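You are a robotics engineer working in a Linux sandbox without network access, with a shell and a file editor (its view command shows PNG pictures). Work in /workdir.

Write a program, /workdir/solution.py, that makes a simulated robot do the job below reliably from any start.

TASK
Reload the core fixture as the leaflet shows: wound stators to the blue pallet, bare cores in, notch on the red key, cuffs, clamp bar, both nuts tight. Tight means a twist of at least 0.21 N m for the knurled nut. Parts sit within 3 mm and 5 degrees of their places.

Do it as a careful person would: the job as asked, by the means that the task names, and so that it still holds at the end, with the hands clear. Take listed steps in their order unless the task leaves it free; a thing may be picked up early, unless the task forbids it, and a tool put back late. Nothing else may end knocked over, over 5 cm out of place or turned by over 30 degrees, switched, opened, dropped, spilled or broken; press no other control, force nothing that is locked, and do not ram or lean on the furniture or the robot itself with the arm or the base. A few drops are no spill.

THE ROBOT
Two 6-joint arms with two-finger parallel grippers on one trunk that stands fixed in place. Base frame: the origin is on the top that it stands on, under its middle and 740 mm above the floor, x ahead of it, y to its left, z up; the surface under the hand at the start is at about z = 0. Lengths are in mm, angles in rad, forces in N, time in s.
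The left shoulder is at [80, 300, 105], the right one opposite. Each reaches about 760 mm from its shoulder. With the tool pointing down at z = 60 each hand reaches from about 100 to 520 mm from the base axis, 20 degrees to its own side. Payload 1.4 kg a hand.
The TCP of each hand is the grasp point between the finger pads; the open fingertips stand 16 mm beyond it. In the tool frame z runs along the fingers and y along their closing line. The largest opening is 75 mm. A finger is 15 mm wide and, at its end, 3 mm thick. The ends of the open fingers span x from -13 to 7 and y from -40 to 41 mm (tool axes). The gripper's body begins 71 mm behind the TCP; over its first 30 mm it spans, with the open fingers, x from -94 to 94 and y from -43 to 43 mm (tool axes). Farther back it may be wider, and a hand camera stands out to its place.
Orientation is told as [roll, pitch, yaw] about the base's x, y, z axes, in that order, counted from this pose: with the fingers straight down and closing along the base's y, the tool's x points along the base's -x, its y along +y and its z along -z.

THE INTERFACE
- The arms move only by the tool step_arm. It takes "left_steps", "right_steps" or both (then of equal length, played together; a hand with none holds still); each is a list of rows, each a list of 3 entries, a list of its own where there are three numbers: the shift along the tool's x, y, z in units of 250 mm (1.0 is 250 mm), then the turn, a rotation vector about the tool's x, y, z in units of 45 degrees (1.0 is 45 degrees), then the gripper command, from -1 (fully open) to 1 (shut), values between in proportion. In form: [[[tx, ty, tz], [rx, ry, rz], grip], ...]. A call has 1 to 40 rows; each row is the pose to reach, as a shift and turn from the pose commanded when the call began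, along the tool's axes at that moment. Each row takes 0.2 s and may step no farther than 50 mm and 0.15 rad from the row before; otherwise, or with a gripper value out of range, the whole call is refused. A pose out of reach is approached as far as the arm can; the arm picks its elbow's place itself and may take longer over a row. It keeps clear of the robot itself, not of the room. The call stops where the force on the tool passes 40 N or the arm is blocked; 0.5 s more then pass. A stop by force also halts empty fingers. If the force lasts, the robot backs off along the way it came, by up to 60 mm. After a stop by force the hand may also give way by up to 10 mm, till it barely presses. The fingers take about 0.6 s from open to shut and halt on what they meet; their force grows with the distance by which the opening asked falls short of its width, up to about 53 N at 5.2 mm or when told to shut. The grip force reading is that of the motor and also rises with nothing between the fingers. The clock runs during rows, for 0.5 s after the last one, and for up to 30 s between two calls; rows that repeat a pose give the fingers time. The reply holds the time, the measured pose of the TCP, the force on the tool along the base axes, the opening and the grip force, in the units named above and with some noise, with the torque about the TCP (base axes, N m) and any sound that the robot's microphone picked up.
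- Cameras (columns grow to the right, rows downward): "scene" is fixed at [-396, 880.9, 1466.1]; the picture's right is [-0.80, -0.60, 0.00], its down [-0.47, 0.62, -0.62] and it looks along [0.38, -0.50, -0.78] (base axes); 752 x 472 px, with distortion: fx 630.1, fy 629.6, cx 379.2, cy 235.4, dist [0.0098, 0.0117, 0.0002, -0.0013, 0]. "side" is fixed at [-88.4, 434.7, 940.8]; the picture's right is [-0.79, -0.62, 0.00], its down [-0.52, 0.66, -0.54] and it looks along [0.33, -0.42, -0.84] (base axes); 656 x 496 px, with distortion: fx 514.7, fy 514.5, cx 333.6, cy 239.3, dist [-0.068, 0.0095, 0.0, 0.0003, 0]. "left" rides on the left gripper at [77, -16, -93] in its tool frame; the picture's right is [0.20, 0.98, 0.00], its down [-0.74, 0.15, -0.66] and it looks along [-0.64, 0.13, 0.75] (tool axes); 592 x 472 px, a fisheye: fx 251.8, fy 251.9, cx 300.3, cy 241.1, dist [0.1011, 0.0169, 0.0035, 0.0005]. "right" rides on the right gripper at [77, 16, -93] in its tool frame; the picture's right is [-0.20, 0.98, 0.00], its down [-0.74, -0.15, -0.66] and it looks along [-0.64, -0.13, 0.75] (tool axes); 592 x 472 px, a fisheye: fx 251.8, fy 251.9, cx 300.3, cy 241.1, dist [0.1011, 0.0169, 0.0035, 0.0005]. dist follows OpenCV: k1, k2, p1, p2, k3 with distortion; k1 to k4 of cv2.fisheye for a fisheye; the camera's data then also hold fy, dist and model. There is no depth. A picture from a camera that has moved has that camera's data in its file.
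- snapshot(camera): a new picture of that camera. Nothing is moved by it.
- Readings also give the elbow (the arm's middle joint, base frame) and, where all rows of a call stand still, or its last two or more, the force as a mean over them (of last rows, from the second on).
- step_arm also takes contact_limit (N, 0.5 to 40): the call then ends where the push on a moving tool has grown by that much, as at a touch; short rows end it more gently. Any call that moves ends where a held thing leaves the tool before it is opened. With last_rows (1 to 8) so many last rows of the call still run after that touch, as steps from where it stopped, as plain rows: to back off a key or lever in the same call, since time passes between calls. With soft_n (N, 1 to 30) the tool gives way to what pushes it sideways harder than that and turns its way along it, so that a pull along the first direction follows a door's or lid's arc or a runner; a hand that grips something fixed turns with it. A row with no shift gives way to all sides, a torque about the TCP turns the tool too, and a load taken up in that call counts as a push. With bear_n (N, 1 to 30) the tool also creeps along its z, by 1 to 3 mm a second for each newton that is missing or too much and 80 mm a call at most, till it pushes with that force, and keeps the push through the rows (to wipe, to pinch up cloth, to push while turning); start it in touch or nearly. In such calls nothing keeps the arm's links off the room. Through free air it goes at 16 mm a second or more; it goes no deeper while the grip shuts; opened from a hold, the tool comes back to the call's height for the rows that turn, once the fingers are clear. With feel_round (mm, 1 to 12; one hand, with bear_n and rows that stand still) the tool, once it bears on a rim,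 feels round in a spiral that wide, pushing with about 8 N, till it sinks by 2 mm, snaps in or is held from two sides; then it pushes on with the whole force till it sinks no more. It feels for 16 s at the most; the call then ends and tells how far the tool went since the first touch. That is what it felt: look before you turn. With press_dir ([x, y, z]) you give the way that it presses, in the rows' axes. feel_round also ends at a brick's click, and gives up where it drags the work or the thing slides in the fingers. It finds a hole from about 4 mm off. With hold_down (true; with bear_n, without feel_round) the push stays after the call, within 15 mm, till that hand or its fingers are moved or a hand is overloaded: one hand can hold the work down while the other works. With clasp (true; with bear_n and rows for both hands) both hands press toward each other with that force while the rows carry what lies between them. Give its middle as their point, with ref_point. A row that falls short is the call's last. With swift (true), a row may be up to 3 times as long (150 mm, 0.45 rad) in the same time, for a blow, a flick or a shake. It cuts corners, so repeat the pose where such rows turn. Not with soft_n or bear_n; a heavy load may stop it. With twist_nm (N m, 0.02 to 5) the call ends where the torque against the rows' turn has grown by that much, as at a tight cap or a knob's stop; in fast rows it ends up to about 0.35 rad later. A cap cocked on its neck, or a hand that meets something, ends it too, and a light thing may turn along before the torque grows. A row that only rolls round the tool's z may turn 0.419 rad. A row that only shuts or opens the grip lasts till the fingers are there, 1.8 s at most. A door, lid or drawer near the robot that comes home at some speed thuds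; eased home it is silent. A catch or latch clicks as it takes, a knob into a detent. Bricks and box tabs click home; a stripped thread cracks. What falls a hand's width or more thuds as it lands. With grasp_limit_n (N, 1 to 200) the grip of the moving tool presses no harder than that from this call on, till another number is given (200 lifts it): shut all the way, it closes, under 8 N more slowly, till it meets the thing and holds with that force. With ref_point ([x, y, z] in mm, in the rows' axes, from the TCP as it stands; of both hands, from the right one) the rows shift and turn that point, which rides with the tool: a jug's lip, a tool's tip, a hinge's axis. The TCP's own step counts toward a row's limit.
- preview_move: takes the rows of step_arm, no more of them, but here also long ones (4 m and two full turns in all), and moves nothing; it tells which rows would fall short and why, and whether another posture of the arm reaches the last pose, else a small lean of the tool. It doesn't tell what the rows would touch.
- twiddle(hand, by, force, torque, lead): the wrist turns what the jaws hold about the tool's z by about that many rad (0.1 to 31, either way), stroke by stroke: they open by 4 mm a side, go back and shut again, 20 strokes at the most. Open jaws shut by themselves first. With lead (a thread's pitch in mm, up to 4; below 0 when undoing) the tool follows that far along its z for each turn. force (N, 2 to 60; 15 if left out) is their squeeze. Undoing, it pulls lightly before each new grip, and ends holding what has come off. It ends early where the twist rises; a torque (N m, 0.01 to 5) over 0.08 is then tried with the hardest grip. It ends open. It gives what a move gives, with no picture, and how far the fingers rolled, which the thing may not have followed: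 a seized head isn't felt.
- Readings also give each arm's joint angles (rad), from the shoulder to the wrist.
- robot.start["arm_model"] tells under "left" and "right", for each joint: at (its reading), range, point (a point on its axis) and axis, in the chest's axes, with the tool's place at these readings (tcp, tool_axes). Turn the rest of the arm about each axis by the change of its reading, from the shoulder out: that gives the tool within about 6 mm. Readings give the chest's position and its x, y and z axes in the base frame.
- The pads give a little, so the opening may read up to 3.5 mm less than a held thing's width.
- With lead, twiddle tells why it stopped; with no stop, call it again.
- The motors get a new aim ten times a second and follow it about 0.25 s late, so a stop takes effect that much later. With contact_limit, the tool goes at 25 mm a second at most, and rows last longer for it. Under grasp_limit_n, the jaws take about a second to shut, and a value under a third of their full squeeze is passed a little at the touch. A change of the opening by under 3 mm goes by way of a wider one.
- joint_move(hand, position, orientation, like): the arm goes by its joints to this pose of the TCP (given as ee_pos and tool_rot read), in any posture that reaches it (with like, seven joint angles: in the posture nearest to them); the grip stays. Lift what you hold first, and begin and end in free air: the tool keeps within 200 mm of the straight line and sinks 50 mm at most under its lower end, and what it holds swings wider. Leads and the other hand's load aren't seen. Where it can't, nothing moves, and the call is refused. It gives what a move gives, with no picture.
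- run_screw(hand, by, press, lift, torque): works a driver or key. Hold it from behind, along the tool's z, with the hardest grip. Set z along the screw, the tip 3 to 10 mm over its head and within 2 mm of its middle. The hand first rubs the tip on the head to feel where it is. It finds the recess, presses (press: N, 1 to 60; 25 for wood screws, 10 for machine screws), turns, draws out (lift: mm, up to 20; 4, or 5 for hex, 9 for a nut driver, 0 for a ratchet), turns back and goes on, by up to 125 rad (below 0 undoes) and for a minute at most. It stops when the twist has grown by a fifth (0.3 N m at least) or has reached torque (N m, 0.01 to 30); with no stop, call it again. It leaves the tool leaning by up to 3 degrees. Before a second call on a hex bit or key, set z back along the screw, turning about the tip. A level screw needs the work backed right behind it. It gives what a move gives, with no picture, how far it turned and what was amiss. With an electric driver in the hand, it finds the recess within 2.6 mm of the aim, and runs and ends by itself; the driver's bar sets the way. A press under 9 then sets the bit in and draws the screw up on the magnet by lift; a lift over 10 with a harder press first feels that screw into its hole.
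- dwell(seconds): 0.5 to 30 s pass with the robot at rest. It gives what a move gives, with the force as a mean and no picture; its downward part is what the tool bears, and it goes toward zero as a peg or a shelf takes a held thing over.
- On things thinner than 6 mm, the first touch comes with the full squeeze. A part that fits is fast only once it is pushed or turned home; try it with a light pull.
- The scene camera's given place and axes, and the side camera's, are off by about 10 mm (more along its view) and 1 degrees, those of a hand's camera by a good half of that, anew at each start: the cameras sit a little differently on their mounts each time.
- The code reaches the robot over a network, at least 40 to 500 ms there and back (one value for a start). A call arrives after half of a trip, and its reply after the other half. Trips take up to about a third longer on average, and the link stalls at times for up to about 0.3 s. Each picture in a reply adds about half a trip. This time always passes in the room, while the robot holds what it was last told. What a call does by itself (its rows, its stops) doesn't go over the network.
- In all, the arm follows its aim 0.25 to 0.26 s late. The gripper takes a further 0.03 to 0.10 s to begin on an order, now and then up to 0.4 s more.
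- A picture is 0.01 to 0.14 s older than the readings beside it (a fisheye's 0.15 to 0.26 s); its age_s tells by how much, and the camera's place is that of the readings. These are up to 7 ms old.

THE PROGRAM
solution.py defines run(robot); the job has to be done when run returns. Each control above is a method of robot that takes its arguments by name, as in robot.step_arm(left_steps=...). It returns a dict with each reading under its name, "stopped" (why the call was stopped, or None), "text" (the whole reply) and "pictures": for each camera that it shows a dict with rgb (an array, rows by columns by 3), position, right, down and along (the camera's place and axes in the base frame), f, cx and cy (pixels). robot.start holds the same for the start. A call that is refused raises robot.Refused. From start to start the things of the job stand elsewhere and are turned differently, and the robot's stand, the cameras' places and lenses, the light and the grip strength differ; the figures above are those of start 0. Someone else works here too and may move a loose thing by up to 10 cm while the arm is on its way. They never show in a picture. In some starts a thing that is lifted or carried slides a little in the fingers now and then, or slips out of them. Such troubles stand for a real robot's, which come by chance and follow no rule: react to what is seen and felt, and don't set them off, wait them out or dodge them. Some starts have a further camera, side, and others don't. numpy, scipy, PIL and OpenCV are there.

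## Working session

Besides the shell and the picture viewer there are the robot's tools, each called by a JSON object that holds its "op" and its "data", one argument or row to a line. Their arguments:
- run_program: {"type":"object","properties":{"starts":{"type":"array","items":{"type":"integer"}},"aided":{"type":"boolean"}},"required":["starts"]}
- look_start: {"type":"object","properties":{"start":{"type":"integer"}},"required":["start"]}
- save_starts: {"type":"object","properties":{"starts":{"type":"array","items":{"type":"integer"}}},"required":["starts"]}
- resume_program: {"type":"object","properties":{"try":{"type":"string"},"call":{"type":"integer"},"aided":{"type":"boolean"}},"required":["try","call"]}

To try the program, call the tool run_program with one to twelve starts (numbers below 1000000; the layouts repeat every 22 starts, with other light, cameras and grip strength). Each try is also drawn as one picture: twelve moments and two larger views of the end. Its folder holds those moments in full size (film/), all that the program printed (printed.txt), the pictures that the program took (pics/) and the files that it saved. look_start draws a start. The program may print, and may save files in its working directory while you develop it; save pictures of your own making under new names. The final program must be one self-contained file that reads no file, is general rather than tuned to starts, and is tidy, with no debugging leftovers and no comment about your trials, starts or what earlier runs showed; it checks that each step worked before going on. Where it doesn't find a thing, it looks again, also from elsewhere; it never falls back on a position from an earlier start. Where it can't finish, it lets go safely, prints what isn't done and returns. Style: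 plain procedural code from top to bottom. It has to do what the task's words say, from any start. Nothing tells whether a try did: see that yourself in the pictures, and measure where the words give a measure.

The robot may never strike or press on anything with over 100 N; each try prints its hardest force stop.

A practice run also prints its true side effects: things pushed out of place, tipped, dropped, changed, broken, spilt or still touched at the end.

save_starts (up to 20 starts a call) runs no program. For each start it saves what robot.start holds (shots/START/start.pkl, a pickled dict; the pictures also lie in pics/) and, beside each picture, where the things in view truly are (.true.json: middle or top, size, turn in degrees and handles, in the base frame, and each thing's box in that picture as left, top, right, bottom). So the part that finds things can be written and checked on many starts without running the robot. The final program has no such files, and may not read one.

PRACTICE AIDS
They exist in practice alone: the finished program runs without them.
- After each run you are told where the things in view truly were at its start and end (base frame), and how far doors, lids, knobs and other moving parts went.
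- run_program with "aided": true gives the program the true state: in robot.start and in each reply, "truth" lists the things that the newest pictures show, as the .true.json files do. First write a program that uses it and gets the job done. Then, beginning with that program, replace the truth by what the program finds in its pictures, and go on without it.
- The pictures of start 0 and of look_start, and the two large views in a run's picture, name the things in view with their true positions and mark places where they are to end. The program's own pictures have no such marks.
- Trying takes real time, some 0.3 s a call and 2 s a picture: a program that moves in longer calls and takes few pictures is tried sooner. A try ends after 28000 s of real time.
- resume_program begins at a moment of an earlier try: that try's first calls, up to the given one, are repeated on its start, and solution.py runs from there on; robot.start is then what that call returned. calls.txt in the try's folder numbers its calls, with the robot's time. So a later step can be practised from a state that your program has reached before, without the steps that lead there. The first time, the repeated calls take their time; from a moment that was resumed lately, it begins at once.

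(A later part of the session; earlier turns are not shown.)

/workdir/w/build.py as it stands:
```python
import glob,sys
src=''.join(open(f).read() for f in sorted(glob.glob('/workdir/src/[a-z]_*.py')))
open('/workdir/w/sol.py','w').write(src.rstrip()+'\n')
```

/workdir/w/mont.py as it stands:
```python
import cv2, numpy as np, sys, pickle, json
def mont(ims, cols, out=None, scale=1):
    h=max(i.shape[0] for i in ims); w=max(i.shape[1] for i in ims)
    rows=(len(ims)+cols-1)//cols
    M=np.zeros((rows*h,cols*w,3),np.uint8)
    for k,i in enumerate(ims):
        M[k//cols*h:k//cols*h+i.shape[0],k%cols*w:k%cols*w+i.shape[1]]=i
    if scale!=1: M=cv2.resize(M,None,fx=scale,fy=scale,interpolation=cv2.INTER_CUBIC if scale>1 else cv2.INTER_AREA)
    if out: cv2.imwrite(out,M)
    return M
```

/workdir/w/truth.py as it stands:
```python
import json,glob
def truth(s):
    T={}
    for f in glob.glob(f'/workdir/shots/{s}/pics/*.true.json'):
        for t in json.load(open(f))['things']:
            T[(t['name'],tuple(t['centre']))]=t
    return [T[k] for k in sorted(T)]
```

```bash
cd /workdir; cat src/a_geom* src/b_models*; cat w/wrap.py w/tr.sh w/odd.sh w/devsol.py
```

```text
"""Reloads the core fixture: stators to the pallet, then cores, cuffs, clamp bar and nuts.

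The hand cameras first calibrate the arms against the fixture and find the parts. Each part is
then looked at again, gripped, measured in the hand, steered over its place and checked there.
Lengths are in mm and angles in rad. A pose is a pair (position, rotation matrix).
"""
import cv2
import numpy as np
from scipy.ndimage import gaussian_filter1d, median_filter
from scipy.optimize import linear_sum_assignment
from scipy.spatial.transform import Rotation

# ---------------------------------------------------------------- geometry and kinematics

HANDS = ("right", "left")
SIDE = {"right": -1.0, "left": 1.0}
UP = np.array([0.0, 0.0, 1.0])
TOOL_DOWN = np.diag([-1.0, 1.0, -1.0])
WRIST = np.array([-44.0, 0.0, -166.3])
JOINT_LOW = np.array([-2.58, -1.535, 0.035, -1.535, 0.035, -2.059])
JOINT_HIGH = np.array([3.019, 2.059, 3.054, 1.535, 3.106, 2.059])


def norm(v):
    return np.sqrt((v * v).sum(-1))


def unit(v):
    return v / (norm(v)[..., None] + 1e-9)


def cross(a, b):
    return a[..., [1, 2, 0]] * b[..., [2, 0, 1]] - a[..., [2, 0, 1]] * b[..., [1, 2, 0]]


def turn(axis, angle):
    """Rotation matrices about the axis numbered 0, 1 or 2."""
    i, j = (axis + 1) % 3, (axis + 2) % 3
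    rot = np.zeros(np.shape(angle) + (3, 3))
    rot[..., axis, axis] = 1
    rot[..., i, i] = rot[..., j, j] = np.cos(angle)
    rot[..., j, i] = np.sin(angle)
    rot[..., i, j] = -np.sin(angle)
    return rot


def from_vector(vector):
    return Rotation.from_rotvec(vector).as_matrix()


def to_vector(rot):
    return Rotation.from_matrix(rot).as_rotvec()


def compose(a, b):
    return a[0] + (a[1] @ b[0][..., None])[..., 0], a[1] @ b[1]


def invert(pose):
    rot = np.swapaxes(pose[1], -1, -2)
    return -(rot @ pose[0][..., None])[..., 0], rot


def carry(pose, points):
    """Points given in a pose's frame, in the frame that the pose is given in."""
    return pose[0][..., None, :] + points @ np.swapaxes(pose[1], -1, -2)


def nudge(pose, step):
    """A pose shifted by step[:3] and turned about its own origin by step[3:]."""
    return pose[0] + step[..., :3], from_vector(step[..., 3:]) @ pose[1]


def difference(pose, base):
    """The step that nudges the base to the pose."""
    return np.concatenate([pose[0] - base[0], to_vector(pose[1] @ base[1].T)], -1)


def lever(arm):
    """Maps a small shift and turn of a body to that of its point at the end of the arm."""
    matrix = np.eye(6)
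    matrix[:3, 3:] = cross(np.eye(3), arm).T
    return matrix


def tilt_of(pose):
    return np.arccos(np.clip(pose[1][..., 2, 2], -1, 1))


def heading_of(pose):
    return np.arctan2(pose[1][..., 1, 0], pose[1][..., 0, 0])


def chain(hand, q):
    """The tool's pose as it is read at one or many sets of joint angles, and a point and the axis of each joint."""
    side = SIDE[hand]
    swing = turn(2, -side * q[..., 0])
    upper = swing @ turn(1, q[..., 1])
    fore = upper @ turn(1, q[..., 2] - np.pi / 2)
    bend = fore @ turn(1, q[..., 3] - np.pi / 2)
    lean = bend @ turn(0, side * (q[..., 4] - np.pi / 2))
    rot = lean @ turn(2, side * q[..., 5]) @ TOOL_DOWN
    base = [60.0, 300 * side, 0] + 105 * swing[..., 2]
    shoulder = base + 20 * swing[..., 0]
    elbow = shoulder + 264 * upper[..., 2]
    knuckle = elbow + 245 * fore[..., 0] + 60 * fore[..., 2]
    wrist = knuckle - 74 * bend[..., 2]
    points = np.stack([base, shoulder, elbow, knuckle, wrist, wrist], -2)
    axes = np.stack([-side * swing[..., 2], *[swing[..., 1]] * 3, side * bend[..., 0], side * lean[..., 2]], -2)
    return (wrist - rot @ WRIST, rot), points, axes


def chain_angles(hand, pose):
    """Joint angles for one or many tool poses as they are read; NaN where the arm is too short."""
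    side = SIDE[hand]
    wrist = pose[0] + pose[1] @ WRIST - [60, 300 * side, 105]
    swing = np.arctan2(wrist[..., 1], wrist[..., 0])
    rot = turn(2, -swing) @ pose[1] @ TOOL_DOWN
    bend = np.arctan2(rot[..., 0, 2], rot[..., 2, 2])
    lean = -np.arcsin(np.clip(rot[..., 1, 2], -1, 1))
    roll = np.arctan2(rot[..., 1, 0], rot[..., 1, 1])
    out = norm(wrist[..., :2]) - 20 + 74 * np.sin(bend)
    up = wrist[..., 2] + 74 * np.cos(bend)
    upper, fore, span = 264.0, np.hypot(245, 60), np.hypot(out, up)
    with np.errstate(invalid="ignore"):
        shoulder = np.arctan2(out, up) - np.arccos((upper**2 + span**2 - fore**2) / (2 * upper * span))
        elbow = np.arccos((span**2 - upper**2 - fore**2) / (2 * upper * fore)) + np.arctan2(60, 245)
    return np.stack([-side * swing, shoulder, elbow, bend + np.pi - shoulder - elbow,
                     np.pi / 2 + side * lean, side * roll], -1)


# ---------------------------------------------------------------- shapes

def circle(radius, z, x=0.0, y=0.0, spacing=3.5):
    """Points on a level circle, each with its tangent."""
    angle = np.linspace(0, 2 * np.pi, max(12, 2 * int(np.pi * radius / spacing)), endpoint=False)
    cos, sin, zero = np.cos(angle), np.sin(angle), 0 * angle
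    return np.stack([x + radius * cos, y + radius * sin, z + zero, -sin, cos, zero], 1)


def path(corners, spacing=6.0):
    """Points along a chain of straight lines, each with its tangent."""
    rows = []
    for a, b in zip(np.array(corners[:-1], float), np.array(corners[1:], float)):
        count = max(2, int(norm(b - a) / spacing))
        rows += [[*(a + (b - a) * (k + 0.5) / count), *unit(b - a)] for k in range(count)]
    return np.array(rows)


def rectangle(half_x, half_y, z, spacing=6.0):
    return path([(half_x * i, half_y * j, z) for i, j in ((1, 1), (-1, 1), (-1, -1), (1, -1), (1, 1))], spacing)


def tube(outer, low, high, inner=0.0, x=0.0, y=0.0):
    """A solid as its middle, its half sizes and its outer and inner radius."""
    return [x, y, (low + high) / 2, 0, 0, (high - low) / 2, outer, inner]


def box(half_x, half_y, low, high, x=0.0, y=0.0):
    return [x, y, (low + high) / 2, half_x, half_y, (high - low) / 2, 0, 0]


NESTS = np.array([[0.0, y, 0.0] for y in (-126, -42, 42, 126)])
STUDS = np.array([[0.0, y, 0.0] for y in (-84, 84)])
POCKETS = np.array([[x, y, 0.0] for x in (39, -39) for y in (-39, 39)])

SHAPES = {
    "fixture": dict(
        edges=np.vstack([circle(r, z, y=y) for _, y, _ in NESTS for r, z in ((35.75, 37.6), (25.6, 10), (25.6, 28.9))]
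                        + [rectangle(45, 174.7, 10)]),
        probes=np.vstack([circle(35.75, 37.6, y=y, spacing=16) for _, y, _ in NESTS] + [rectangle(45, 174.7, 10, 45)]),
        solids=[box(45, 175, 0, 10)]
        + [tube(*size, y=y) for _, y, _ in NESTS for size in ((32, 10, 30, 25.6), (35.75, 30, 38, 28.5))]
        + [tube(*size, y=y) for _, y, _ in STUDS for size in ((6, 10, 60), (4, 60, 82))]),
    "pallet": dict(
        edges=np.vstack([circle(r, z, x, y, 5) for x, y, _ in POCKETS for r, z in ((31.85, 27.4), (26.3, 19.6), (25.8, 7.7))]
                        + [rectangle(80.1, 80.1, 5.8)]),
        probes=np.vstack([circle(31.85, 27.4, x, y, 16) for x, y, _ in POCKETS] + [rectangle(80.1, 80.1, 5.8, 16)]),
        solids=[box(80, 80, 0, 8)]
        + [tube(*size, x, y) for x, y, _ in POCKETS for size in ((32, 8, 20, 26), (32, 20, 28, 29))]),
    "leaflet": dict(
        probes=path([(0, 210, 200), (0, 210, 0), (0, -210, 0), (0, -210, 200)], 14),
        solids=[box(65, 212, 0, 300, x=63)]),
    "bar": dict(
        edges=np.vstack([circle(11.5, 8, y=y) for _, y, _ in NESTS] + [circle(4.5, 8, y=y) for _, y, _ in STUDS]
                        + [rectangle(22, 160, 8, 4), circle(9.5, 32)]),
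        probes=np.vstack([circle(11.5, 8, y=y, spacing=9) for _, y, _ in NESTS] + [rectangle(22, 160, 8, 20)]),
        solids=[box(22, 160, 0, 8), tube(9.5, 8, 32)], colour="brass", level=8, rest=0),
    "stator": dict(
        rings=[(28, 12.5), (28, -12.5), (14.2, -12.5)], walls=[(28, -12.5, 12.5)],
        solids=[tube(28, -12.5, 12.5, 14.2), tube(24.5, 12.5, 23.5, 15.5), tube(24.5, -24, -12.5, 15.5)],
        painted=slice(1, 3), colour="copper", level=38, rest=24, tilts=(0, np.pi / 2)),
    "core": dict(
        rings=[(28, 12.5), (24, 12.5), (14.2, 12.5), (28, -12.5)], walls=[(28, -12.5, 12.5)],
        solids=[tube(28, -12.5, 12.5, 14.2)],
        painted=slice(0), colour=None, level=26, rest=12.5, tilts=(0, np.pi / 2)),
    "cuff": dict(
        rings=[(25.8, 8), (11.5, 7.5), (26, -1.5), (11.5, -8.5), (13.8, -8.5)], walls=[(26, -1.5, 8)],
        solids=[tube(26, -1.5, 8.5, 11.5), tube(13.8, -8.5, -1.5, 11.5)],
        painted=slice(1), colour="cream", level=16, rest=8.5, tilts=(0, np.pi / 2, np.pi)),
    "nut": dict(
        rings=[(13.1, 9), (4.1, 9), (13.6, -1.7), (8, -9), (4.1, -9)], walls=[(13.8, -1.7, 8.5)],
        solids=[tube(13.8, -1.7, 9, 4), tube(8, -9, -1.7, 4)],
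        painted=slice(2), colour="brass", level=16, rest=9, tilts=(0, 0.86, np.pi / 2, np.pi)),
}

# For each kind of part: the height of the grip on it, its width there, the fingers' opening for it,
# its weight, in how many of 36 turns it looks alike, how deep it enters its seat, and its seats.
for name, row in {"stator": (5, 56, 70, 2.5, 36, 9, "pallet", POCKETS + 34.2 * UP),
                  "core": (5, 56, 70, 2.5, 1, 7, "fixture", NESTS + 42.3 * UP),
                  "cuff": (6.5, 52, 66, 0.2, 36, 6, "fixture", NESTS + 56.8 * UP),
                  "bar": (20, 22, 42, 2.0, 2, 16, "fixture", np.array([66 * UP])),
                  "nut": (6, 28, 44, 0.4, 36, 8, "fixture", STUDS + 83 * UP)}.items():
    SHAPES[name].update(zip(("grip", "width", "opening", "weight", "alike", "entry", "stand", "seats"), row))

# How each kind is worked into its seat: the radius of the circles, the lean, the swing about the vertical,
# the height over its seat that it is told to reach, and the height under which it counts as in.
for name, row in {"stator": (7, 0.08, 0, -3, 4), "core": (7, 0.08, 0.06, -3, 3), "cuff": (7, 0.1, 0, -3, 4.3),
                  "bar": (6, 0, 0.025, -3, 5), "nut": (4, 0, 0, 3, 12)}.items():
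    SHAPES[name].update(zip(("circle", "lean", "swing", "depth", "home"), row))

# The camera pole between the arms, and each arm's foot with its plate.
ROBOT_SOLIDS = [tube(58, 0, 75), tube(36, 75, 130), tube(22, 130, 900)] + [
    solid for y in (-300, 300) for solid in (tube(42, 0, 150, x=60, y=y), box(37, 101, 0, 6, 60, y))]

# The robot keeps these balls on the right gripper (middle, radius) clear of these rods (ends, radius).
GUARD_BALLS = np.array([(x, sign * y, z, r) for sign in (1, -1) for x, y, z, r in
                        ((-1, 38, 3, 14), (-33, 41, -30, 17), (-6, 46, -57, 24), (-75, 46, -64, 23))]
                       + [(85, 19, -112, 18), (-50, 0, -135, 50), (-60, 0, -225, 45)], float)
GUARD_RODS = np.array([(0, 0, 0, -40, 0, 600, 18), (5, 0, 30, -8, 0, 65, 45)]
                      + [rod for y in (-300, 300) for rod in ((55, y, 36, 60, y, 90, 58), (60, y - 72, 36, 60, y + 72, 36, 41))],
                      float)

# A finger as (x, distance out from its pad, z) in the tool frame: its tip part, then its root part.
FINGER_PARTS = (np.array([(9.6, 0, 14.5), (9.6, 2, 14.5), (-1.4, 0, 14.5), (-1.4, 2, 14.5), (9.6, 0, -14.5), (9.6, 7, -14.5),
                          (-29.4, 0, -14.5), (-29.4, 4, -14.5)]),
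                np.array([(9.6, 0, -14.5), (9.6, 7, -14.5), (-29.4, 0, -14.5), (-29.4, 4, -14.5), (9.6, 0, -63.5),
                          (9.6, 24, -53.5), (9.6, 24, -63.5), (-68.4, 0, -53.5), (-68.4, 20, -57.5)]))
# The edges by which the camera's place on the gripper is found, for the finger on its side and the other.
BOTH_EDGES = [[(8.6, 0.3, 14.2), (8.6, 2, 14.2)], [(-16.4, 0, -0.6), (-35.3, 1.3, -21.6), (-54.3, 2.8, -41.3)]]
FINGER_EDGES = (BOTH_EDGES + [[(9.2, 2.1, 13.4), (9.5, 6.9, -14.7), (9.6, 22.9, -53.9)]],
                BOTH_EDGES + [[(9.9, 1, 13.2), (10, 5.8, -14.5), (10, 19.4, -47.6)], [(9, 21.8, -49.6), (8.5, 22.5, -63.6)]])


"""dev wrapper: logs calls, views and states of sol.py"""
import pickle, time, traceback, copy, numpy as np, cv2
np.set_printoptions(precision=1,suppress=True,linewidth=200)
cv2.setNumThreads(1)
class Log:
    def __init__(s,robot,sol,n0=0):
        s.robot,s.sol,s.n=robot,sol,n0; s.start=robot.start; s.Refused=robot.Refused; s.f=open('log.pk','wb'); s.t=open('trace.txt','w'); s.t0=time.time(); s.depth=0; s.cap=n0+800; s.truth=s.last=None
    def put(s,*a): pickle.dump(a,s.f); s.f.flush()
    def say(s,*a): print('[%d]'%s.n,*a,file=s.t,flush=True)
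    def __getattr__(s,name):
        def call(**k):
            if s.n>=s.cap: raise RuntimeError('call cap')
            try: r=getattr(s.robot,name)(**k)
            except s.Refused as e: s.say('REFUSED',name,e); s.put('refused',s.n,name,k,str(e)); raise
            s.n+=1; d={a:b for a,b in r.items() if a not in('pictures','truth')}
            if name=='snapshot': d['pictures']={c:dict(p,rgb=np.array(p['rgb'])) for c,p in r['pictures'].items()}
            s.last=s.last if name=='snapshot' else r; s.truth=r.get('truth'); d['truth']=s.truth and [t for t in s.truth if any(w in str(t.get('name')) for w in ('core','stator','cuff','knurled','clamp','pallet'))]
            s.put('call',s.n,name,k,d)
            if r.get('stopped'): s.say('STOPPED',name,r['stopped'])
            extra=[l for l in r['text'].split('\n') if l and not l.startswith(('left','right','clock','chest')) and name!='snapshot']
            if extra: s.say(name,' | '.join(extra)[:400])
            return r
        return call
def instrument(L):
    S=L.sol
    def state(room=False): return dict(belief=S.belief,arms=S.arms,world={k:v for k,v in S.world.items() if room or k!='room'})
    def hook(name,after=None,before=None):
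        f=getattr(S,name)
        def g(*a,**k):
            b=before(*a,**k) if before else None
            r=f(*a,**k)
            if after: after(r,b,*a,**k)
            return r
        setattr(S,name,g)
    def P(p): return '%s t%.0f y%.0f'%(p[0],np.degrees(S.tilt_of(p)),np.degrees(S.heading_of(p)))
    L.tracks=[]
    NAMES=dict(stator='small wound stator',core='small bare core',cuff='nylon cuff',bar='clamp bar',nut='knurled nut')
    def T(kind,at):
        c=[t for t in L.truth or [] if t['name']==NAMES[kind]]
        if not c: return ''
        t=min(c,key=lambda t:np.linalg.norm((np.array(t['centre'])-at)*[1,1,.3])); return 'T%s y%d t%d'%(np.array(t['centre']).astype(int),t['yaw'],t['tilt'])
    def rel(hand):
        a=S.arms[hand]; g=L.plan; now=S.compose(S.tool_pose(hand),a['hold']); goal=g['goal']
        if g['seat']: goal=(S.seat_pose(g['seat'])[0],goal[1])
        return '%s r%s'%(now[0]-goal[0],np.degrees(S.to_vector(now[1]@goal[1].T)).round().astype(int))
    def a_cmd(r,b,robot,hand,aims,*a,**k):
        arm=S.arms[hand]; L.put('cmd',L.n,hand,b,aims,arm['joints'],arm['way'],arm['part'] and arm['part']['kind'],r is not None)
        L.reply=r
    hook('command',a_cmd,lambda robot,hand,*a,**k:(S.arms[hand]['aim'],S.arms[hand]['joints']))
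    def a_look(v,b,robot,hand): L.view=v; L.put('look',L.n,hand,{k:v[k] for k in('hand','joints','way','width','load','pose','tool','fit')},state())
    hook('look',a_look)
    def a_map(r,b,views):
        L.put('map',L.n,[{k:v[k] for k in('hand','joints','way','width','load')} for v in views],state(True))
        L.say('map',r,'%.0fs'%(time.time()-L.t0),'; '.join('%s%s%.2f'%(p['kind'],p['pose'][0].round(),p['score']) for p in S.world.get('parts',[])))
    hook('map_bench',a_map)
    hook('choose_move',None,lambda kind:L.put('state',L.n,kind,state()))
    def a_plan(r,b,part,*a,**k): L.plan=r; L.say('plan',part['kind'],P(part['pose']),r.get('hand'),'c%.0f'%r['cost'],'seat',r.get('seat'),'th%.1f'%np.arccos(-r['hold'][1][2,2].clip(-1,1)) if 'hold' in r else '','' if r.get('seat',1) else P(r['goal']))
    hook('plan_part',a_plan)
    def a_find(r,b,part,view,*a,**k):
        L.put('fit',L.n,part['kind'],part['pose'],part['score'],False); L.say(' find',r,'s%.2f'%part['score'],'d',part['pose'][0]-b[0],'r',np.degrees(S.to_vector(part['pose'][1]@b[1].T)),'t%.0f'%np.degrees(S.tilt_of(part['pose'])),'loc%s'%np.round(view['fit']),T(part['kind'],part['pose'][0]))
    hook('find_again',a_find,lambda part,*a,**k:part['pose'])
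    def a_hold(r,b,robot,hand,*a,**k):
        arm=S.arms[hand]; h=arm['hold']; n=L.plan['hold']; L.put('fit',L.n,arm['part']['kind'],h,arm['part']['score'],True)
        L.say(' hold','s%.2f'%arm['part']['score'],'d',h[0]-n[0],'r',np.degrees(S.to_vector(h[1]@n[1].T)),'loc%s'%np.round(L.view['fit']),'now',rel(hand))
    hook('measure_hold',a_hold)
    def b_open(robot,hand,o):
        if o==0 and not S.arms[hand]['part']:
            g=L.plan; now=S.compose(S.invert(S.tool_pose(hand)),g['part']['pose']); L.say(' shut at',now[0]-g['hold'][0])
    hook('set_opening',lambda r,b,robot,hand,o:L.say(' width %.1f'%r) if o==0 and not S.arms[hand]['part'] else 0,b_open)
    hook('pick',lambda r,b,*a:0 if r else L.say('PICK FAILED'))
    def a_wob(r,b,robot,hand,*a): L.say('  wobble',bool(r),rel(hand),'F',L.reply and np.array(L.reply[hand+'_contact_force']),'w%.1f'%S.arms[hand]['width'])
    hook('wobble',a_wob)
    hook('track_part',lambda r,b,*a,**k:L.tracks.append(r))
    def b_seat(part,view): L.tracks.clear(); return part['pose']
    def a_seat(r,b,part,view):
        pose,sc=L.tracks[0]; d=S.difference(pose,b); L.put('fit',L.n,part['kind'],pose,sc,False)
        L.say('SEATED' if r else 'NOT SEATED',part['kind'],'s%.2f'%sc,d[:3],np.degrees(d[3:]),'loc%s'%np.round(view['fit']),T(part['kind'],b[0]))
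    hook('is_seated',a_seat,b_seat)
    def a_turn(r,b,robot,hand,seat,hold,heights,headings,*a):
        if len(headings)>1 and headings[0]>headings[-1] or len(headings)==1: L.say('   turn',bool(r),'h%.1f'%np.min(heights),'by%.1f'%(headings[0]-headings[-1]),S.compose(S.tool_pose(hand),hold)[0]-S.seat_pose(seat)[0],'Tz%.2f'%L.last[hand+'_wrist_torque'][2],'w%.1f'%S.arms[hand]['width'],T('nut',S.seat_pose(seat)[0]))
    hook('turn_nut',a_turn)
    hook('start_nut',lambda r,*a:L.say(' start_nut',r))
    disc=S.discover
    def discover(kind,views):
        if len(views)==1: L.say(' discover',kind,'...')
        for p in disc(kind,views):
            if len(views)==1: L.say(' discover',kind,P(p['pose']),'s%.2f'%p['score'],T(kind,p['pose'][0])); L.put('fit',L.n,kind,p['pose'],p['score'],False)
            yield p
    S.discover=discover
    def a_exam(r,b,p,views): L.put('fit',L.n,p['kind'],p['pose'],p['score'],False); L.say('  examine',len(views),P(p['pose']),'s%.2f'%p['score'],T(p['kind'],p['pose'][0]))
    hook('examine',a_exam)
    hook('inspect',lambda r,b,robot,p:L.say('INSPECTED',p['kind'],r))
    hook('lead_marks',lambda r,*a:L.say('   leads %.2f'%r))
    for name in ('search_near','search_bench','make_room','set_down','spare_goal'): hook(name,None,lambda *a,name=name:L.say(name.upper()))
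    hook('bring',lambda r,*a:r or L.say('BRING FAILED'))
    hook('tighten',lambda r,*a:L.say(' tighten',r))
def records(run):
    f=open(f'/workdir/runs/{run}/log.pk','rb')
    while True:
        try: yield pickle.load(f)
        except EOFError: return
def restore(S,run,n):
    room=None
    for r in records(run):
        if r[0]=='map': room=r[3]['world']['room']
        if r[0] in('state','look') and r[1]==n: st=r[-1]
    S.prepare_shapes(); S.belief.update(st['belief']); S.arms.update(st['arms']); S.world.update(st['world'])
    if room is not None: S.world['room']=room
def guarded(robot,sol,work,n0=0):
    L=Log(robot,sol,n0); instrument(L)
    try: work(L)
    except Exception: L.say(traceback.format_exc()); print('EXC',traceback.format_exc()[-300:])
    L.put('state',L.n,'end',dict(belief=sol.belief,arms=sol.arms,world={k:v for k,v in sol.world.items() if k!='room'})); L.say('end %.0fs real %.0fs cpu'%(time.time()-L.t0,time.process_time()))
#!/bin/bash
# trace lines of run $1 between calls $2 and $3
awk -v a=$2 -v b=$3 '{n=substr($1,2)+0} n>=a && n<=b' /workdir/runs/$1/trace.txt | sed 's/; the commanded pose is now the measured one//; s/  */ /g' | cut -c1-${4:-190}
#!/bin/bash
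# unusual events of a run
for d in /workdir/runs/$1*; do echo "== $(basename $d) $(tail -1 $d/trace.txt)"; grep -E "STOPPED|FAILED|NOT SEATED|SEARCH|MAKE_ROOM|SPARE|False|REFUSED|Error|discover|leads" $d/trace.txt | sed 's/; the commanded pose is now the measured one//; s/step_arm stopped in //' | cut -c1-${2:-150}; done
import os, sys, shutil
os.environ['OPENBLAS_NUM_THREADS']='1'
sys.path.insert(0,'/workdir/w')
import sol, wrap
def run(robot):
    shutil.copy('/workdir/w/sol.py','sol_used.txt')
    wrap.guarded(robot,sol,sol.run)
```

```bash
cd /workdir/w; ls ../runs | grep 022; bash odd.sh 022_start285 230 | head -60
```

```text
022_start266
022_start267
022_start270
022_start271
022_start272
022_start277
022_start278
022_start279
022_start280
022_start282
022_start284
022_start285
== 022_start285 [454] end 2229s real 182s cpu
[42]    leads 0.12
[56]    leads 0.64
[70]    leads 0.76
[72]    leads 0.78
[72]    leads 0.32
[74]    leads 0.79
[74]    leads 0.31
[74]    leads 0.26
[76]    leads 0.61
[90]    leads 0.42
[315] PICK FAILED
[315] MAKE_ROOM
[321] PICK FAILED
[327] PICK FAILED
[327] SEARCH_NEAR
[330]  discover nut ...
[330]  discover nut [ 180.1 -334.1    9.4] t14 y-167 s0.65 T[ 185 -332    9] y38 t0
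[345] PICK FAILED
[345] MAKE_ROOM
[351] PICK FAILED
[361] PICK FAILED
[361] SEARCH_NEAR
[364]  discover nut ...
[364]  discover nut [ 178.8 -332.9    9. ] t0 y80 s0.48 T[ 185 -332    9] y38 t0
```

```bash
cd /workdir/w; bash tr.sh 022_start270 140 175 220; cat dev.py | head -120
```

```text
[140] SEATED core s0.56 [-0. 0.1 -0.1] [ 1.3 -1. 1.1] loc[318. 252. 1.] T[ 245 -156 43] y-89 t0
[140] plan core [242.5 392.2 12.6] t0 y-21 left c6 seat ('core', 1) th0.0 
[143] find True s0.61 d [-0.8 0.7 -1.7] r [ 0. 0.1 -1.3] t0 loc[0. 0. 0.] T[250 388 13] y-114 t0
[143] plan core [241.7 392.9 10.9] t0 y-23 left c1 seat ('core', 1) th0.0 
[145] shut at [-1.4 -0.4 -0.1]
[146] width 58.0
[149] hold s0.60 d [-2.1 1.8 -0.4] r [-0.2 0.7 -1.5] loc[205. 107. 1.] now [-5.7 5.2 42.3] r[-1 1 2]
[152] wobble True [12.5 6.8 12.6] r[ 0 -2 2] F [-1. 6.9 2.4] w58.1
[156] hold s0.38 d [-1. 0.8 -1.7] r [-2.9 17.3 -5.2] loc[214. 132. 1.] now [ 4.1 3.8 29.6] r[-8 13 4]
[158] hold s0.50 d [-9.3 -0.6 -8.5] r [-1.6 44.3 -2.6] loc[208. 109. 1.] now [ 6.9 11.4 45.4] r[-16 20 -3]
[158] BRING FAILED
[158] SET_DOWN
[158] SPARE_GOAL
[160] hold s0.31 d [-9.6 -0.7 -7.1] r [-1.5 44.8 -2.7] loc[0. 0. 0.] now [206.1 510.7 5.1] r[-15 20 2]
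[164] find True s0.59 d [-7.1 1.1 -2.6] r [-0. 0. 2.4] t0 loc[0. 0. 0.] T[463 432 13] y-89 t0
[167] examine 1 [454.2 441.8 10.9] t0 y2 s0.62 T[463 432 13] y-89 t0
[169] examine 2 [453.9 441.8 13.2] t1 y1 s0.52 T[463 432 13] y-89 t0
[171] examine 3 [453.9 441.6 9.7] t0 y3 s0.40 T[463 432 13] y-89 t0
[171] INSPECTED core True
[171] plan core [453.9 441.6 9.7] t0 y3 left c2 seat ('core', 1) th0.0 
[173] find True s0.60 d [-1.1 -1. 1.2] r [-0. 0. -0.2] t0 loc[0. 0. 0.] T[463 432 13] y-89 t0
[173] plan core [452.8 440.6 10.9] t0 y3 left c-3 seat ('core', 1) th0.0 
import build, pickle, time, sys
import numpy as np, cv2
import sol
from sol import *
from mont import mont
from truth import truth
cv2.setNumThreads(1)
np.set_printoptions(precision=2,suppress=True,linewidth=170)
def oldviews(run):
    L=pickle.load(open(f'/workdir/runs/{run}/log.pkl','rb')); o=[]
    for d in L:
        if d['kind']=='snap' and d['h'] in SIDE:
            h=d['h']; v=make_view(d['pictures'][h]); q=np.delete(np.array(d[h+'_joint angles']),2)
            v.update(hand=h,load=0,joints=q,way=np.clip((chain_angles(h,d['cmd'][h])-q)/0.004,-1,1),width=d[h+'_gripper_width']); o.append(v)
    return o
def canvas(v,s=2,mask=False):
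    im=v['rgb'][...,::-1].copy()
    if mask: im[v['clear']==0]=im[v['clear']==0]//2+np.array([0,0,90],np.uint8)
    return cv2.resize(im,None,fx=s,fy=s,interpolation=cv2.INTER_CUBIC)
def dots(im,uv,s=2,col=(0,255,0),r=14):
    for x,y in uv:
        if abs(x)<2000 and abs(y)<2000: cv2.circle(im,(int(((x+.5)*s-.5)*16),int(((y+.5)*s-.5)*16)),r,col,-1,cv2.LINE_AA,4)
    return im
def drawstands(v,s=2,mask=False):
    im=canvas(v,s,mask)
    for n in belief['stands']:
        P,T=placed_edges(stand_pose(n),SHAPES[n]['edges']); k=~hidden(P,v['pose'][0],placed_solids(stand_pose(n),SHAPES[n]['solids'])); dots(im,pixels(v,P[k]),s)
    return im
def rzmap(V,poses,r0,r1,z0,z1,st=0.25,n=24,dmax=260,S=14,free=False):
    r,z=np.meshgrid(np.arange(r0,r1,st),np.arange(z1,z0,-st)); A=np.zeros(r.shape); N=np.zeros(r.shape)
    for v,pose in (zip(V,poses) if free else [(v,p) for v in V for p in poses]):
        if norm(v['pose'][0]-pose[0])>dmax: continue
        for a in np.arange(n)*2*np.pi/n:
            e=pose[1]@[np.cos(a),np.sin(a),0]; P=pose[0]+r[...,None]*e+z[...,None]*pose[1][:,2]; c=P[len(P)//2,P.shape[1]//2]
            u=pixels(v,P); ok=sample(v['clear'],u)
            if not ok.any(): continue
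            t=pixels(v,c+cross(pose[1][:,2],e))-pixels(v,c); E=sample(v['edge'],u)/64
            s=np.maximum(2*E@across(t)-norm(E),0); A+=s/(s+8)*ok; N+=ok
    A/=N+1; A=(A-A.min())/(A.max()-A.min()+1e-9)
    im=cv2.applyColorMap((cv2.resize(A,None,fx=S*st,fy=S*st,interpolation=cv2.INTER_CUBIC).clip(0,1)*255).astype(np.uint8),cv2.COLORMAP_TURBO)
    for zz in range(int(np.ceil(z0/2))*2,int(z1),2):
        y=int((z1-zz+st/2)*S); cv2.putText(im,str(zz),(0,y+4),0,0.4,(255,255,255),1)
        for rr in range(int(np.ceil(r0/2))*2,int(r1),2): cv2.circle(im,(int((rr-r0+st/2)*S),y),1,(255,255,255),-1)
    for rr in range(int(np.ceil(r0/2))*2,int(r1),2): cv2.putText(im,str(rr),(int((rr-r0+st/2)*S)-7,10),0,0.4,(255,255,255),1)
    return im
def fitxy(V,edges,c,yaw=0,free=(0,1),sched=(6,5,4,3,2,1.5,1,1),dmax=330):
    pose=(np.array(c,float),turn(2,yaw)); free=list(free)
    for reach in sched:
        H=np.eye(6)*1e-3;b=np.zeros(6);n=g=0
        for v in V:
            if norm(v['pose'][0]-pose[0])>dmax: continue
            a,p,s,h=match_edges(v,*placed_edges(pose,edges),pose[0],reach); H+=a;b+=p;n+=s;g+=h
        x=np.zeros(6); x[free]=np.linalg.solve(H[np.ix_(free,free)],b[free]); pose=nudge(pose,x)
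    return pose,g/max(n,1)
def cal005(run):
    V=oldviews(run); reset_belief()
    for h in HANDS:
        own=[v for v in V if v['hand']==h]; fit_mount(h,[v for v in own if v['width']>70])
        for v in own: mask_gripper(v,mount_pose(h))
        hits=[localise(v,search=12000,keep=False) for v in own[:5]]; localise(own[int(np.argmax(hits))],search=12000)
        for v in own: localise(v,search=1000)
    return [v for v in V if localise(v)]
def bundle(sets,model,g0,sched=(3,3,2,2,1.5,1.5,1,1,1),vs=(1.5,0.005),anchor=True,dmax=330):
    """sets: list of dict(V, pose, F, free); model(g)->(edges, solids). Fits g, poses, views."""
    names=list(g0); g=np.array([g0[k] for k in names],float); G0=g.copy(); n=len(g)
    for reach in sched:
        E,S=model(dict(zip(names,g))); dE=[(model(dict(zip(names,g+e*1e-3)))[0][:,:3]-E[:,:3])/1e-3 for e in np.eye(n)]; dE=np.array(dE)
        N=n+6*len(sets); H=np.eye(N)*0.02; b=np.zeros(N); b[:n]=0.02*(G0-g); keep=[]; hit=np.zeros(len(E)); cnt=np.zeros(len(E))
        for i,s in enumerate(sets):
            pose=s['pose']; idx=np.r_[np.arange(n),n+6*i+np.arange(6)]
            for j in range(6):
                if j not in s['free']: H[n+6*i+j,n+6*i+j]+=1e12
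            for v in s['V']:
                if norm(v['pose'][0]-pose[0])>dmax: continue
                v.setdefault('dv',np.zeros(6)); P,T=placed_edges(pose,E); cover=placed_solids(pose,S)
                k=(sample(v['clear'],pixels(v,P))>0)&~hidden(P,v['pose'][0],cover)
                if k.sum()<10: continue
                P,T=P[k],T[k]; u=pixels(v,P); slope=(pixels(v,P[:,None]+.25*np.eye(3))-u[:,None])*4; al=(slope*T[...,None]).sum(1); nr=unit(al[:,::-1]*[1,-1])
                st=np.arange(-int(5*reach)-1,int(5*reach)+2)*.5; e=sample(v['edge'],u[:,None]+st[:,None]*nr[:,None])/64; sg=np.maximum(2*(e*across(al)[:,None]).sum(-1)-norm(e),0)
                a,c,d=sg[:,:-2],sg[:,1:-1],sg[:,2:]; me=(c>=a)*(c>d)*c/(c+5)*np.exp(-.5*(st[1:-1]/reach)**2); be=np.arange(len(P)),me.argmax(1); a,c,d=a[be],c[be],d[be]
                tr=(me[be]>0)*c**2/(c**2+9); off=np.where(tr>0,st[1:-1][be[1]]+.25*(a-d)/np.minimum(a-2*c+d,-1e-6),0); w=tr/(1+(2*off/reach)**2)/reach**2
                hit[k]+=tr*np.exp(-off**2/2); cnt[k]+=1
                gain=(slope*nr[:,None]).sum(-1); Jo=np.hstack([gain,cross(P-pose[0],gain)]); Jg=((dE[:,k]@pose[1].T)*gain).sum(-1).T; J=np.hstack([Jg,Jo]); Jc=-Jo
                pr=np.diag(1/np.array([vs[0]]*3+[vs[1]]*3)**2); Hc=(Jc.T*w)@Jc+pr; bc=(Jc.T*w)@off-pr@v['dv']
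                if anchor and s.get('F') is not None:
                    Pf,Tf=placed_edges(s['F'],SHAPES['fixture']['edges']); kf=~hidden(Pf,v['pose'][0],placed_solids(s['F'],SHAPES['fixture']['solids'])); a1,b1,_,_=match_edges(v,Pf[kf],Tf[kf],pose[0],min(reach,1.5)); Hc=Hc+a1; bc=bc-b1
                C=(Jc.T*w)@J; H[np.ix_(idx,idx)]+=(J.T*w)@J-C.T@np.linalg.solve(Hc,C); b[idx]+=(J.T*w)@off-C.T@np.linalg.solve(Hc,bc); keep.append((v,Hc,bc,C,idx,pose[0]))
        x=np.linalg.solve(H,b); g=g+x[:n]
        for i,s in enumerate(sets): s['pose']=nudge(s['pose'],x[n+6*i:n+6*i+6])
        for v,Hc,bc,C,idx,c in keep:
            d=np.linalg.solve(Hc,bc-C@x[idx]); v['dv']=v['dv']+d; v['pose']=nudge(v['pose'],lever(v['pose'][0]-c)@d)
    sd=np.sqrt(np.diag(np.linalg.inv(H)))[:n]
    print(' '.join('%s=%.2f(%.2f)'%(k,a,b_) for k,a,b_ in zip(names,g,sd)),'hit %.2f'%(hit.sum()/cnt.sum()))
    return dict(zip(names,g)),hit,cnt
def circ(r,z,x=0,y=0,n=48):
    a=np.arange(n)*2*np.pi/n; return np.stack([x+r*np.cos(a),y+r*np.sin(a),z+0*a,-np.sin(a),np.cos(a),0*a],1)
def seg(a,b,n):
    a,b=np.array(a,float),np.array(b,float); t=(np.arange(n)+.5)[:,None]/n; return np.hstack([a+(b-a)*t,np.tile(unit(b-a),(n,1))])
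def rect(a,b,z,n=24,m=24): return np.vstack([seg([a,b,z],[-a,b,z],n),seg([-a,b,z],[-a,-b,z],m),seg([-a,-b,z],[a,-b,z],n),seg([a,-b,z],[a,b,z],m)])
def survey_views(run):
    V=oldviews(run); assert calibrate(V)
    for v in V: localise(v)
    for h in HANDS:
        own=[v for v in V if v['hand']==h]; bench=np.median([np.median(chroma(v['rgb'])[v['clear']>0][::9],0) for v in own],0)
        for v in own: add_colours(v,bench)
    return V
NAMES={'small wound stator':'stator','small bare core':'core','nylon cuff':'cuff','knurled nut':'nut','clamp bar':'bar'}
def align(A,B):
    """rigid map of truth points B onto found points A (lists of xy), by icp"""
    A=np.array(A)[:,:2]; B=np.array(B)[:,:2]; R=np.eye(2); t=np.zeros(2)
    for lim in (25,15,6,4):
        D=norm((B@R.T+t)[:,None]-A[None]); k=D.min(1)<lim; a=A[D.argmin(1)[k]]; b=B[k]
        U,_,Vt=np.linalg.svd((a-a.mean(0)).T@(b-b.mean(0))); R=U@Vt; t=a.mean(0)-R@b.mean(0)
    M=np.eye(3); M[:2,:2]=R; return np.r_[t,0],M
def drawpart(im,v,kind,pose,s=2,col=(0,255,0)):
    sh=SHAPES[kind]; eye=v['pose'][0]
    if 'rings' in sh: P,_=placed_edges(facing(pose,eye)[0],outline(sh,2.5,sh['walls'][0][0]/max(norm(cross(eye-pose[0],pose[1][:,2])),40)))
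    else: P,_=placed_edges(pose,sh.get('edges',sh['probes']))
    return dots(im,pixels(v,P[~hidden(P,eye,placed_solids(pose,sh['solids']))]),s,col,r=11)
prepare_shapes()
```

```bash
cd /workdir/w; sed -n 120,200p dev.py; bash tr.sh 022_start285 305 330 260; bash tr.sh 022_start285 364 385 200; ls ../runs/022_start270 ../runs/022_start270/film
```

```text
prepare_shapes()
def compare(s,verbose=True):
    T=[t for t in truth(s%22) if t['name'] in NAMES]; P=world['parts']; M=align([p['pose'][0] for p in P],[t['centre'] for t in T]); out=[]; used=set()
    for t in T:
        c=carry(M,np.array([t['centre']]))[0]; k=NAMES[t['name']]; c[2]-=16*(k=='bar'); C=[p for p in P if p['kind']==k and norm(p['pose'][0]-c)<20]
        if not C: out.append('MISS %s %s'%(k,t['centre'])); continue
        p=C[0]; used.add(id(p)); e=p['pose'][0]-c; dt=np.degrees(tilt_of(p['pose']))-t['tilt']; dy=0
        if k=='core': dy=(np.degrees(heading_of(p['pose'])-heading_of(M))-t['yaw']-90+180)%360-180
        if norm(e)>3 or abs(dt)>6 or abs(dy)>3 or p['score']<.45: out.append('%s s%.2f e%s dt%d dy%d'%(k,p['score'],e.round().astype(int).tolist(),dt,dy))
    out+=['FALSE %s %s %.2f'%(p['kind'],p['pose'][0].round(),p['score']) for p in P if id(p) not in used]
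    return '; '.join(out)
def plan_picture(scale=1):
    im=np.zeros(BENCH.shape[:2]+(3,),np.uint8); im[...]=np.clip(world['room'],0,60)[...,None]*2; im[world['room']==0]=(0,0,255)
    im[nearest(BENCH+6*UP,all_solids())<2]=(0,160,0); im[nearest(BENCH+17*UP,all_solids())<0]=(0,255,255)
    return np.ascontiguousarray(im[::-1,::-1])
from wrap import records
def runviews(run,want=None):
    """views of a logged run by call number, with state and fits"""
    pics={}; V={}
    for r in records(run):
        if r[0]=='call' and r[2]=='snapshot' and (want is None or r[1] in want): pics[r[1]]=list(r[4]['pictures'].values())[0]
        if r[0]=='map': room=r[3]['world'].get('room')
        if r[0]=='look' and r[1] in pics:
            v=make_view(pics.pop(r[1])); v.update(r[3],state=r[4],fits=[],n=r[1]); belief.update(r[4]['belief']); aim_view(v); v['mount']=mount_pose(v['hand']); mask_gripper(v,v['mount']); add_colours(v,r[4]['world'][v['hand']]); V[r[1]]=v
        if r[0]=='fit' and r[1] in V: V[r[1]]['fits'].append(r[2:])
    return V
def use(v): belief.update(v['state']['belief']); world.update(v['state']['world']); arms.update(v['state']['arms'])
def shot(v,s=3,half=100,over=True,stands=True,at=None,gain=1):
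    use(v); im=drawstands(v,s) if over and stands else canvas(v,s); c=np.array([296,236.])
    for kind,pose,score,held in v['fits']:
        if held: pose=compose(v['tool'],pose)
        c=pixels(v,pose[0])
        if over: drawpart(im,v,kind,pose,s,(255,0,255))
    if at is not None: c=pixels(v,at)
    x,y=np.clip(c,half,[592-half,472-half]).astype(int); im=im[(y-half)*s:(y+half)*s,(x-half)*s:(x+half)*s].copy()
    if gain!=1: im=(255*(im/255.)**(1/gain)).astype(np.uint8)
    cv2.putText(im,str(v['n']),(5,20),0,.7,(0,255,255),2); return im
def surveyviews(run):
    if run<'011': return oldviews(run)
    pics=[]
    for r in records(run):
        if r[0]=='call' and r[2]=='snapshot': pics.append(list(r[4]['pictures'].values())[0])
        if r[0]=='map': return [dict(make_view(p),**dict(dict(load=0),**m)) for p,m in zip(pics,r[2])]
def caseview(c):
    v=make_view(c['pic']); v.update(c['meta'],state=c['state'],fits=[(c['kind'],c['pose'],c['score'],c['held'])],n=c['n']); use(v); aim_view(v); mask_gripper(v,mount_pose(v['hand'])); add_colours(v,world[v['hand']]); return v
def lookview(c):
    v=make_view(c['pic']); v.update(c['meta'],state=c['state'],fits=c['fits'],n=c['n']); use(v); world['room']=c['room'].astype(np.float32); aim_view(v); mask_gripper(v,mount_pose(v['hand'])); add_colours(v,world[v['hand']]); return v
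def crop(v,at,half=60,s=3,text='',gain=1.3):
    im=canvas(v,s); x,y=np.clip(pixels(v,at),half,[592-half,472-half]).astype(int); im=im[(y-half)*s:(y+half)*s,(x-half)*s:(x+half)*s].copy()
    im=(255*(im/255.)**(1/gain)).astype(np.uint8); cv2.putText(im,text,(4,16),0,.55,(0,255,255),1); return im
def clean_world(c,v,target=None):
    """drop ghosts and the target from the logged world"""
    keep=[]
    for p in world['parts']:
        near=[t for t in c['truth'] if t['kind']==p['kind'] and norm(t['c']-p['pose'][0]-16*UP*(p['kind']=='bar'))<14]
        shown=sight_of(v,p['pose'][0],10,NO_SOLIDS)>.2
        if (near or not shown) and not any(t is target for t in near): keep.append(dict(p))
    world['parts']=keep; world['ghosts']=[]
def empty_looks(C): return [c for c in C if not any(a['part'] for a in c['state']['arms'].values())]
[306] examine 1 [ 180.4 -333.5 10.5] t13 y-19 s0.81 T[ 185 -332 9] y38 t0
[308] examine 2 [ 178.5 -332.8 10.1] t0 y-19 s0.76 T[ 185 -332 9] y38 t0
[310] examine 3 [ 178.5 -332.7 9.8] t0 y-19 s0.73 T[ 185 -332 9] y38 t0
[310] INSPECTED nut True
[310] plan nut [ 178.5 -332.7 9.8] t0 y-19 right c69 seat None th0.2 [130. 70. 9.] t0 y-70
[312] find True s0.71 d [ 0.1 -0. -0.5] r [-0. -0. 0.] t0 loc[287. 145. 1.] T[ 185 -332 9] y38 t0
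[312] plan nut [ 178.6 -332.7 9.3] t0 y-19 right c69 seat None th0.2 [130. 70. 9.] t0 y-70
[315] PICK FAILED
[315] MAKE_ROOM
[315] plan nut [ 178.6 -332.7 9.3] t0 y-19 right c74 seat None th0.2 [130. 70. 9.] t0 y-70
[318] find True s0.74 d [-0.2 -0.1 0.2] r [-0. -0. -0.] t0 loc[291. 142. 1.] T[ 185 -332 9] y38 t0
[318] plan nut [ 178.4 -332.8 9.5] t0 y-19 right c67 seat None th0.2 [130. 70. 9.] t0 y-70
[321] PICK FAILED
[321] plan nut [ 178.4 -332.8 9.5] t0 y-19 right c72 seat None th0.2 [130. 70. 9.] t0 y-70
[324] find True s0.72 d [ 0.2 0.1 -0. ] r [ 0. 0. -0.] t0 loc[288. 144. 1.] T[ 185 -332 9] y38 t0
[324] plan nut [ 178.7 -332.8 9.5] t0 y-19 right c67 seat None th0.2 [130. 70. 9.] t0 y-70
[327] PICK FAILED
[327] SEARCH_NEAR
[330] discover nut ...
[330] discover nut [ 180.1 -334.1 9.4] t14 y-167 s0.65 T[ 185 -332 9] y38 t0
[364] discover nut ...
[364] discover nut [ 178.8 -332.9 9. ] t0 y80 s0.48 T[ 185 -332 9] y38 t0
[366] examine 1 [ 180.9 -333.7 8.3] t13 y79 s0.80 T[ 185 -332 9] y38 t0
[368] examine 2 [ 178.6 -332.9 10.1] t0 y79 s0.75 T[ 185 -332 9] y38 t0
[370] examine 3 [ 178.5 -332.8 10. ] t1 y79 s0.71 T[ 185 -332 9] y38 t0
[370] INSPECTED nut True
[370] plan nut [ 178.5 -332.8 10. ] t1 y79 right c67 seat None th0.3 [130. 70. 9.] t0 y150
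[372] find True s0.79 d [ 0. 0.2 -0.6] r [-0.4 -0.7 -0. ] t0 loc[289. 133. 3.] T[ 185 -332 9] y38 t0
[372] plan nut [ 178.5 -332.6 9.4] t0 y79 right c66 seat None th0.3 [130. 70. 9.] t0 y150
[379] shut at [-4. 1.6 4.2]
[380] width 26.2
[381] SET_DOWN
[383] hold s0.57 d [-7.3 -0.5 7.2] r [ 0.1 -9.3 -0.4] loc[16. 14. 0.] now [-2.5 1.3 25.7] r[8 2 1]
[385] hold s0.46 d [-7.2 -0.4 7.2] r [ 0.2 -9.7 -0.4] loc[31. 25. 1.] now [ 0.6 -0.1 29.6] r[0 0 0]
../runs/022_start270:
calls.txt
film
film.png
log.pk
pics
printed.txt
sol_used.txt
solution.py
trace.txt

../runs/022_start270/film:
00_0s.png
01_42s.png
02_67s.png
03_139s.png
04_198s.png
05_262s.png
06_370s.png
07_465s.png
08_642s.png
09_896s.png
10_996s.png
11_1160s.png
```

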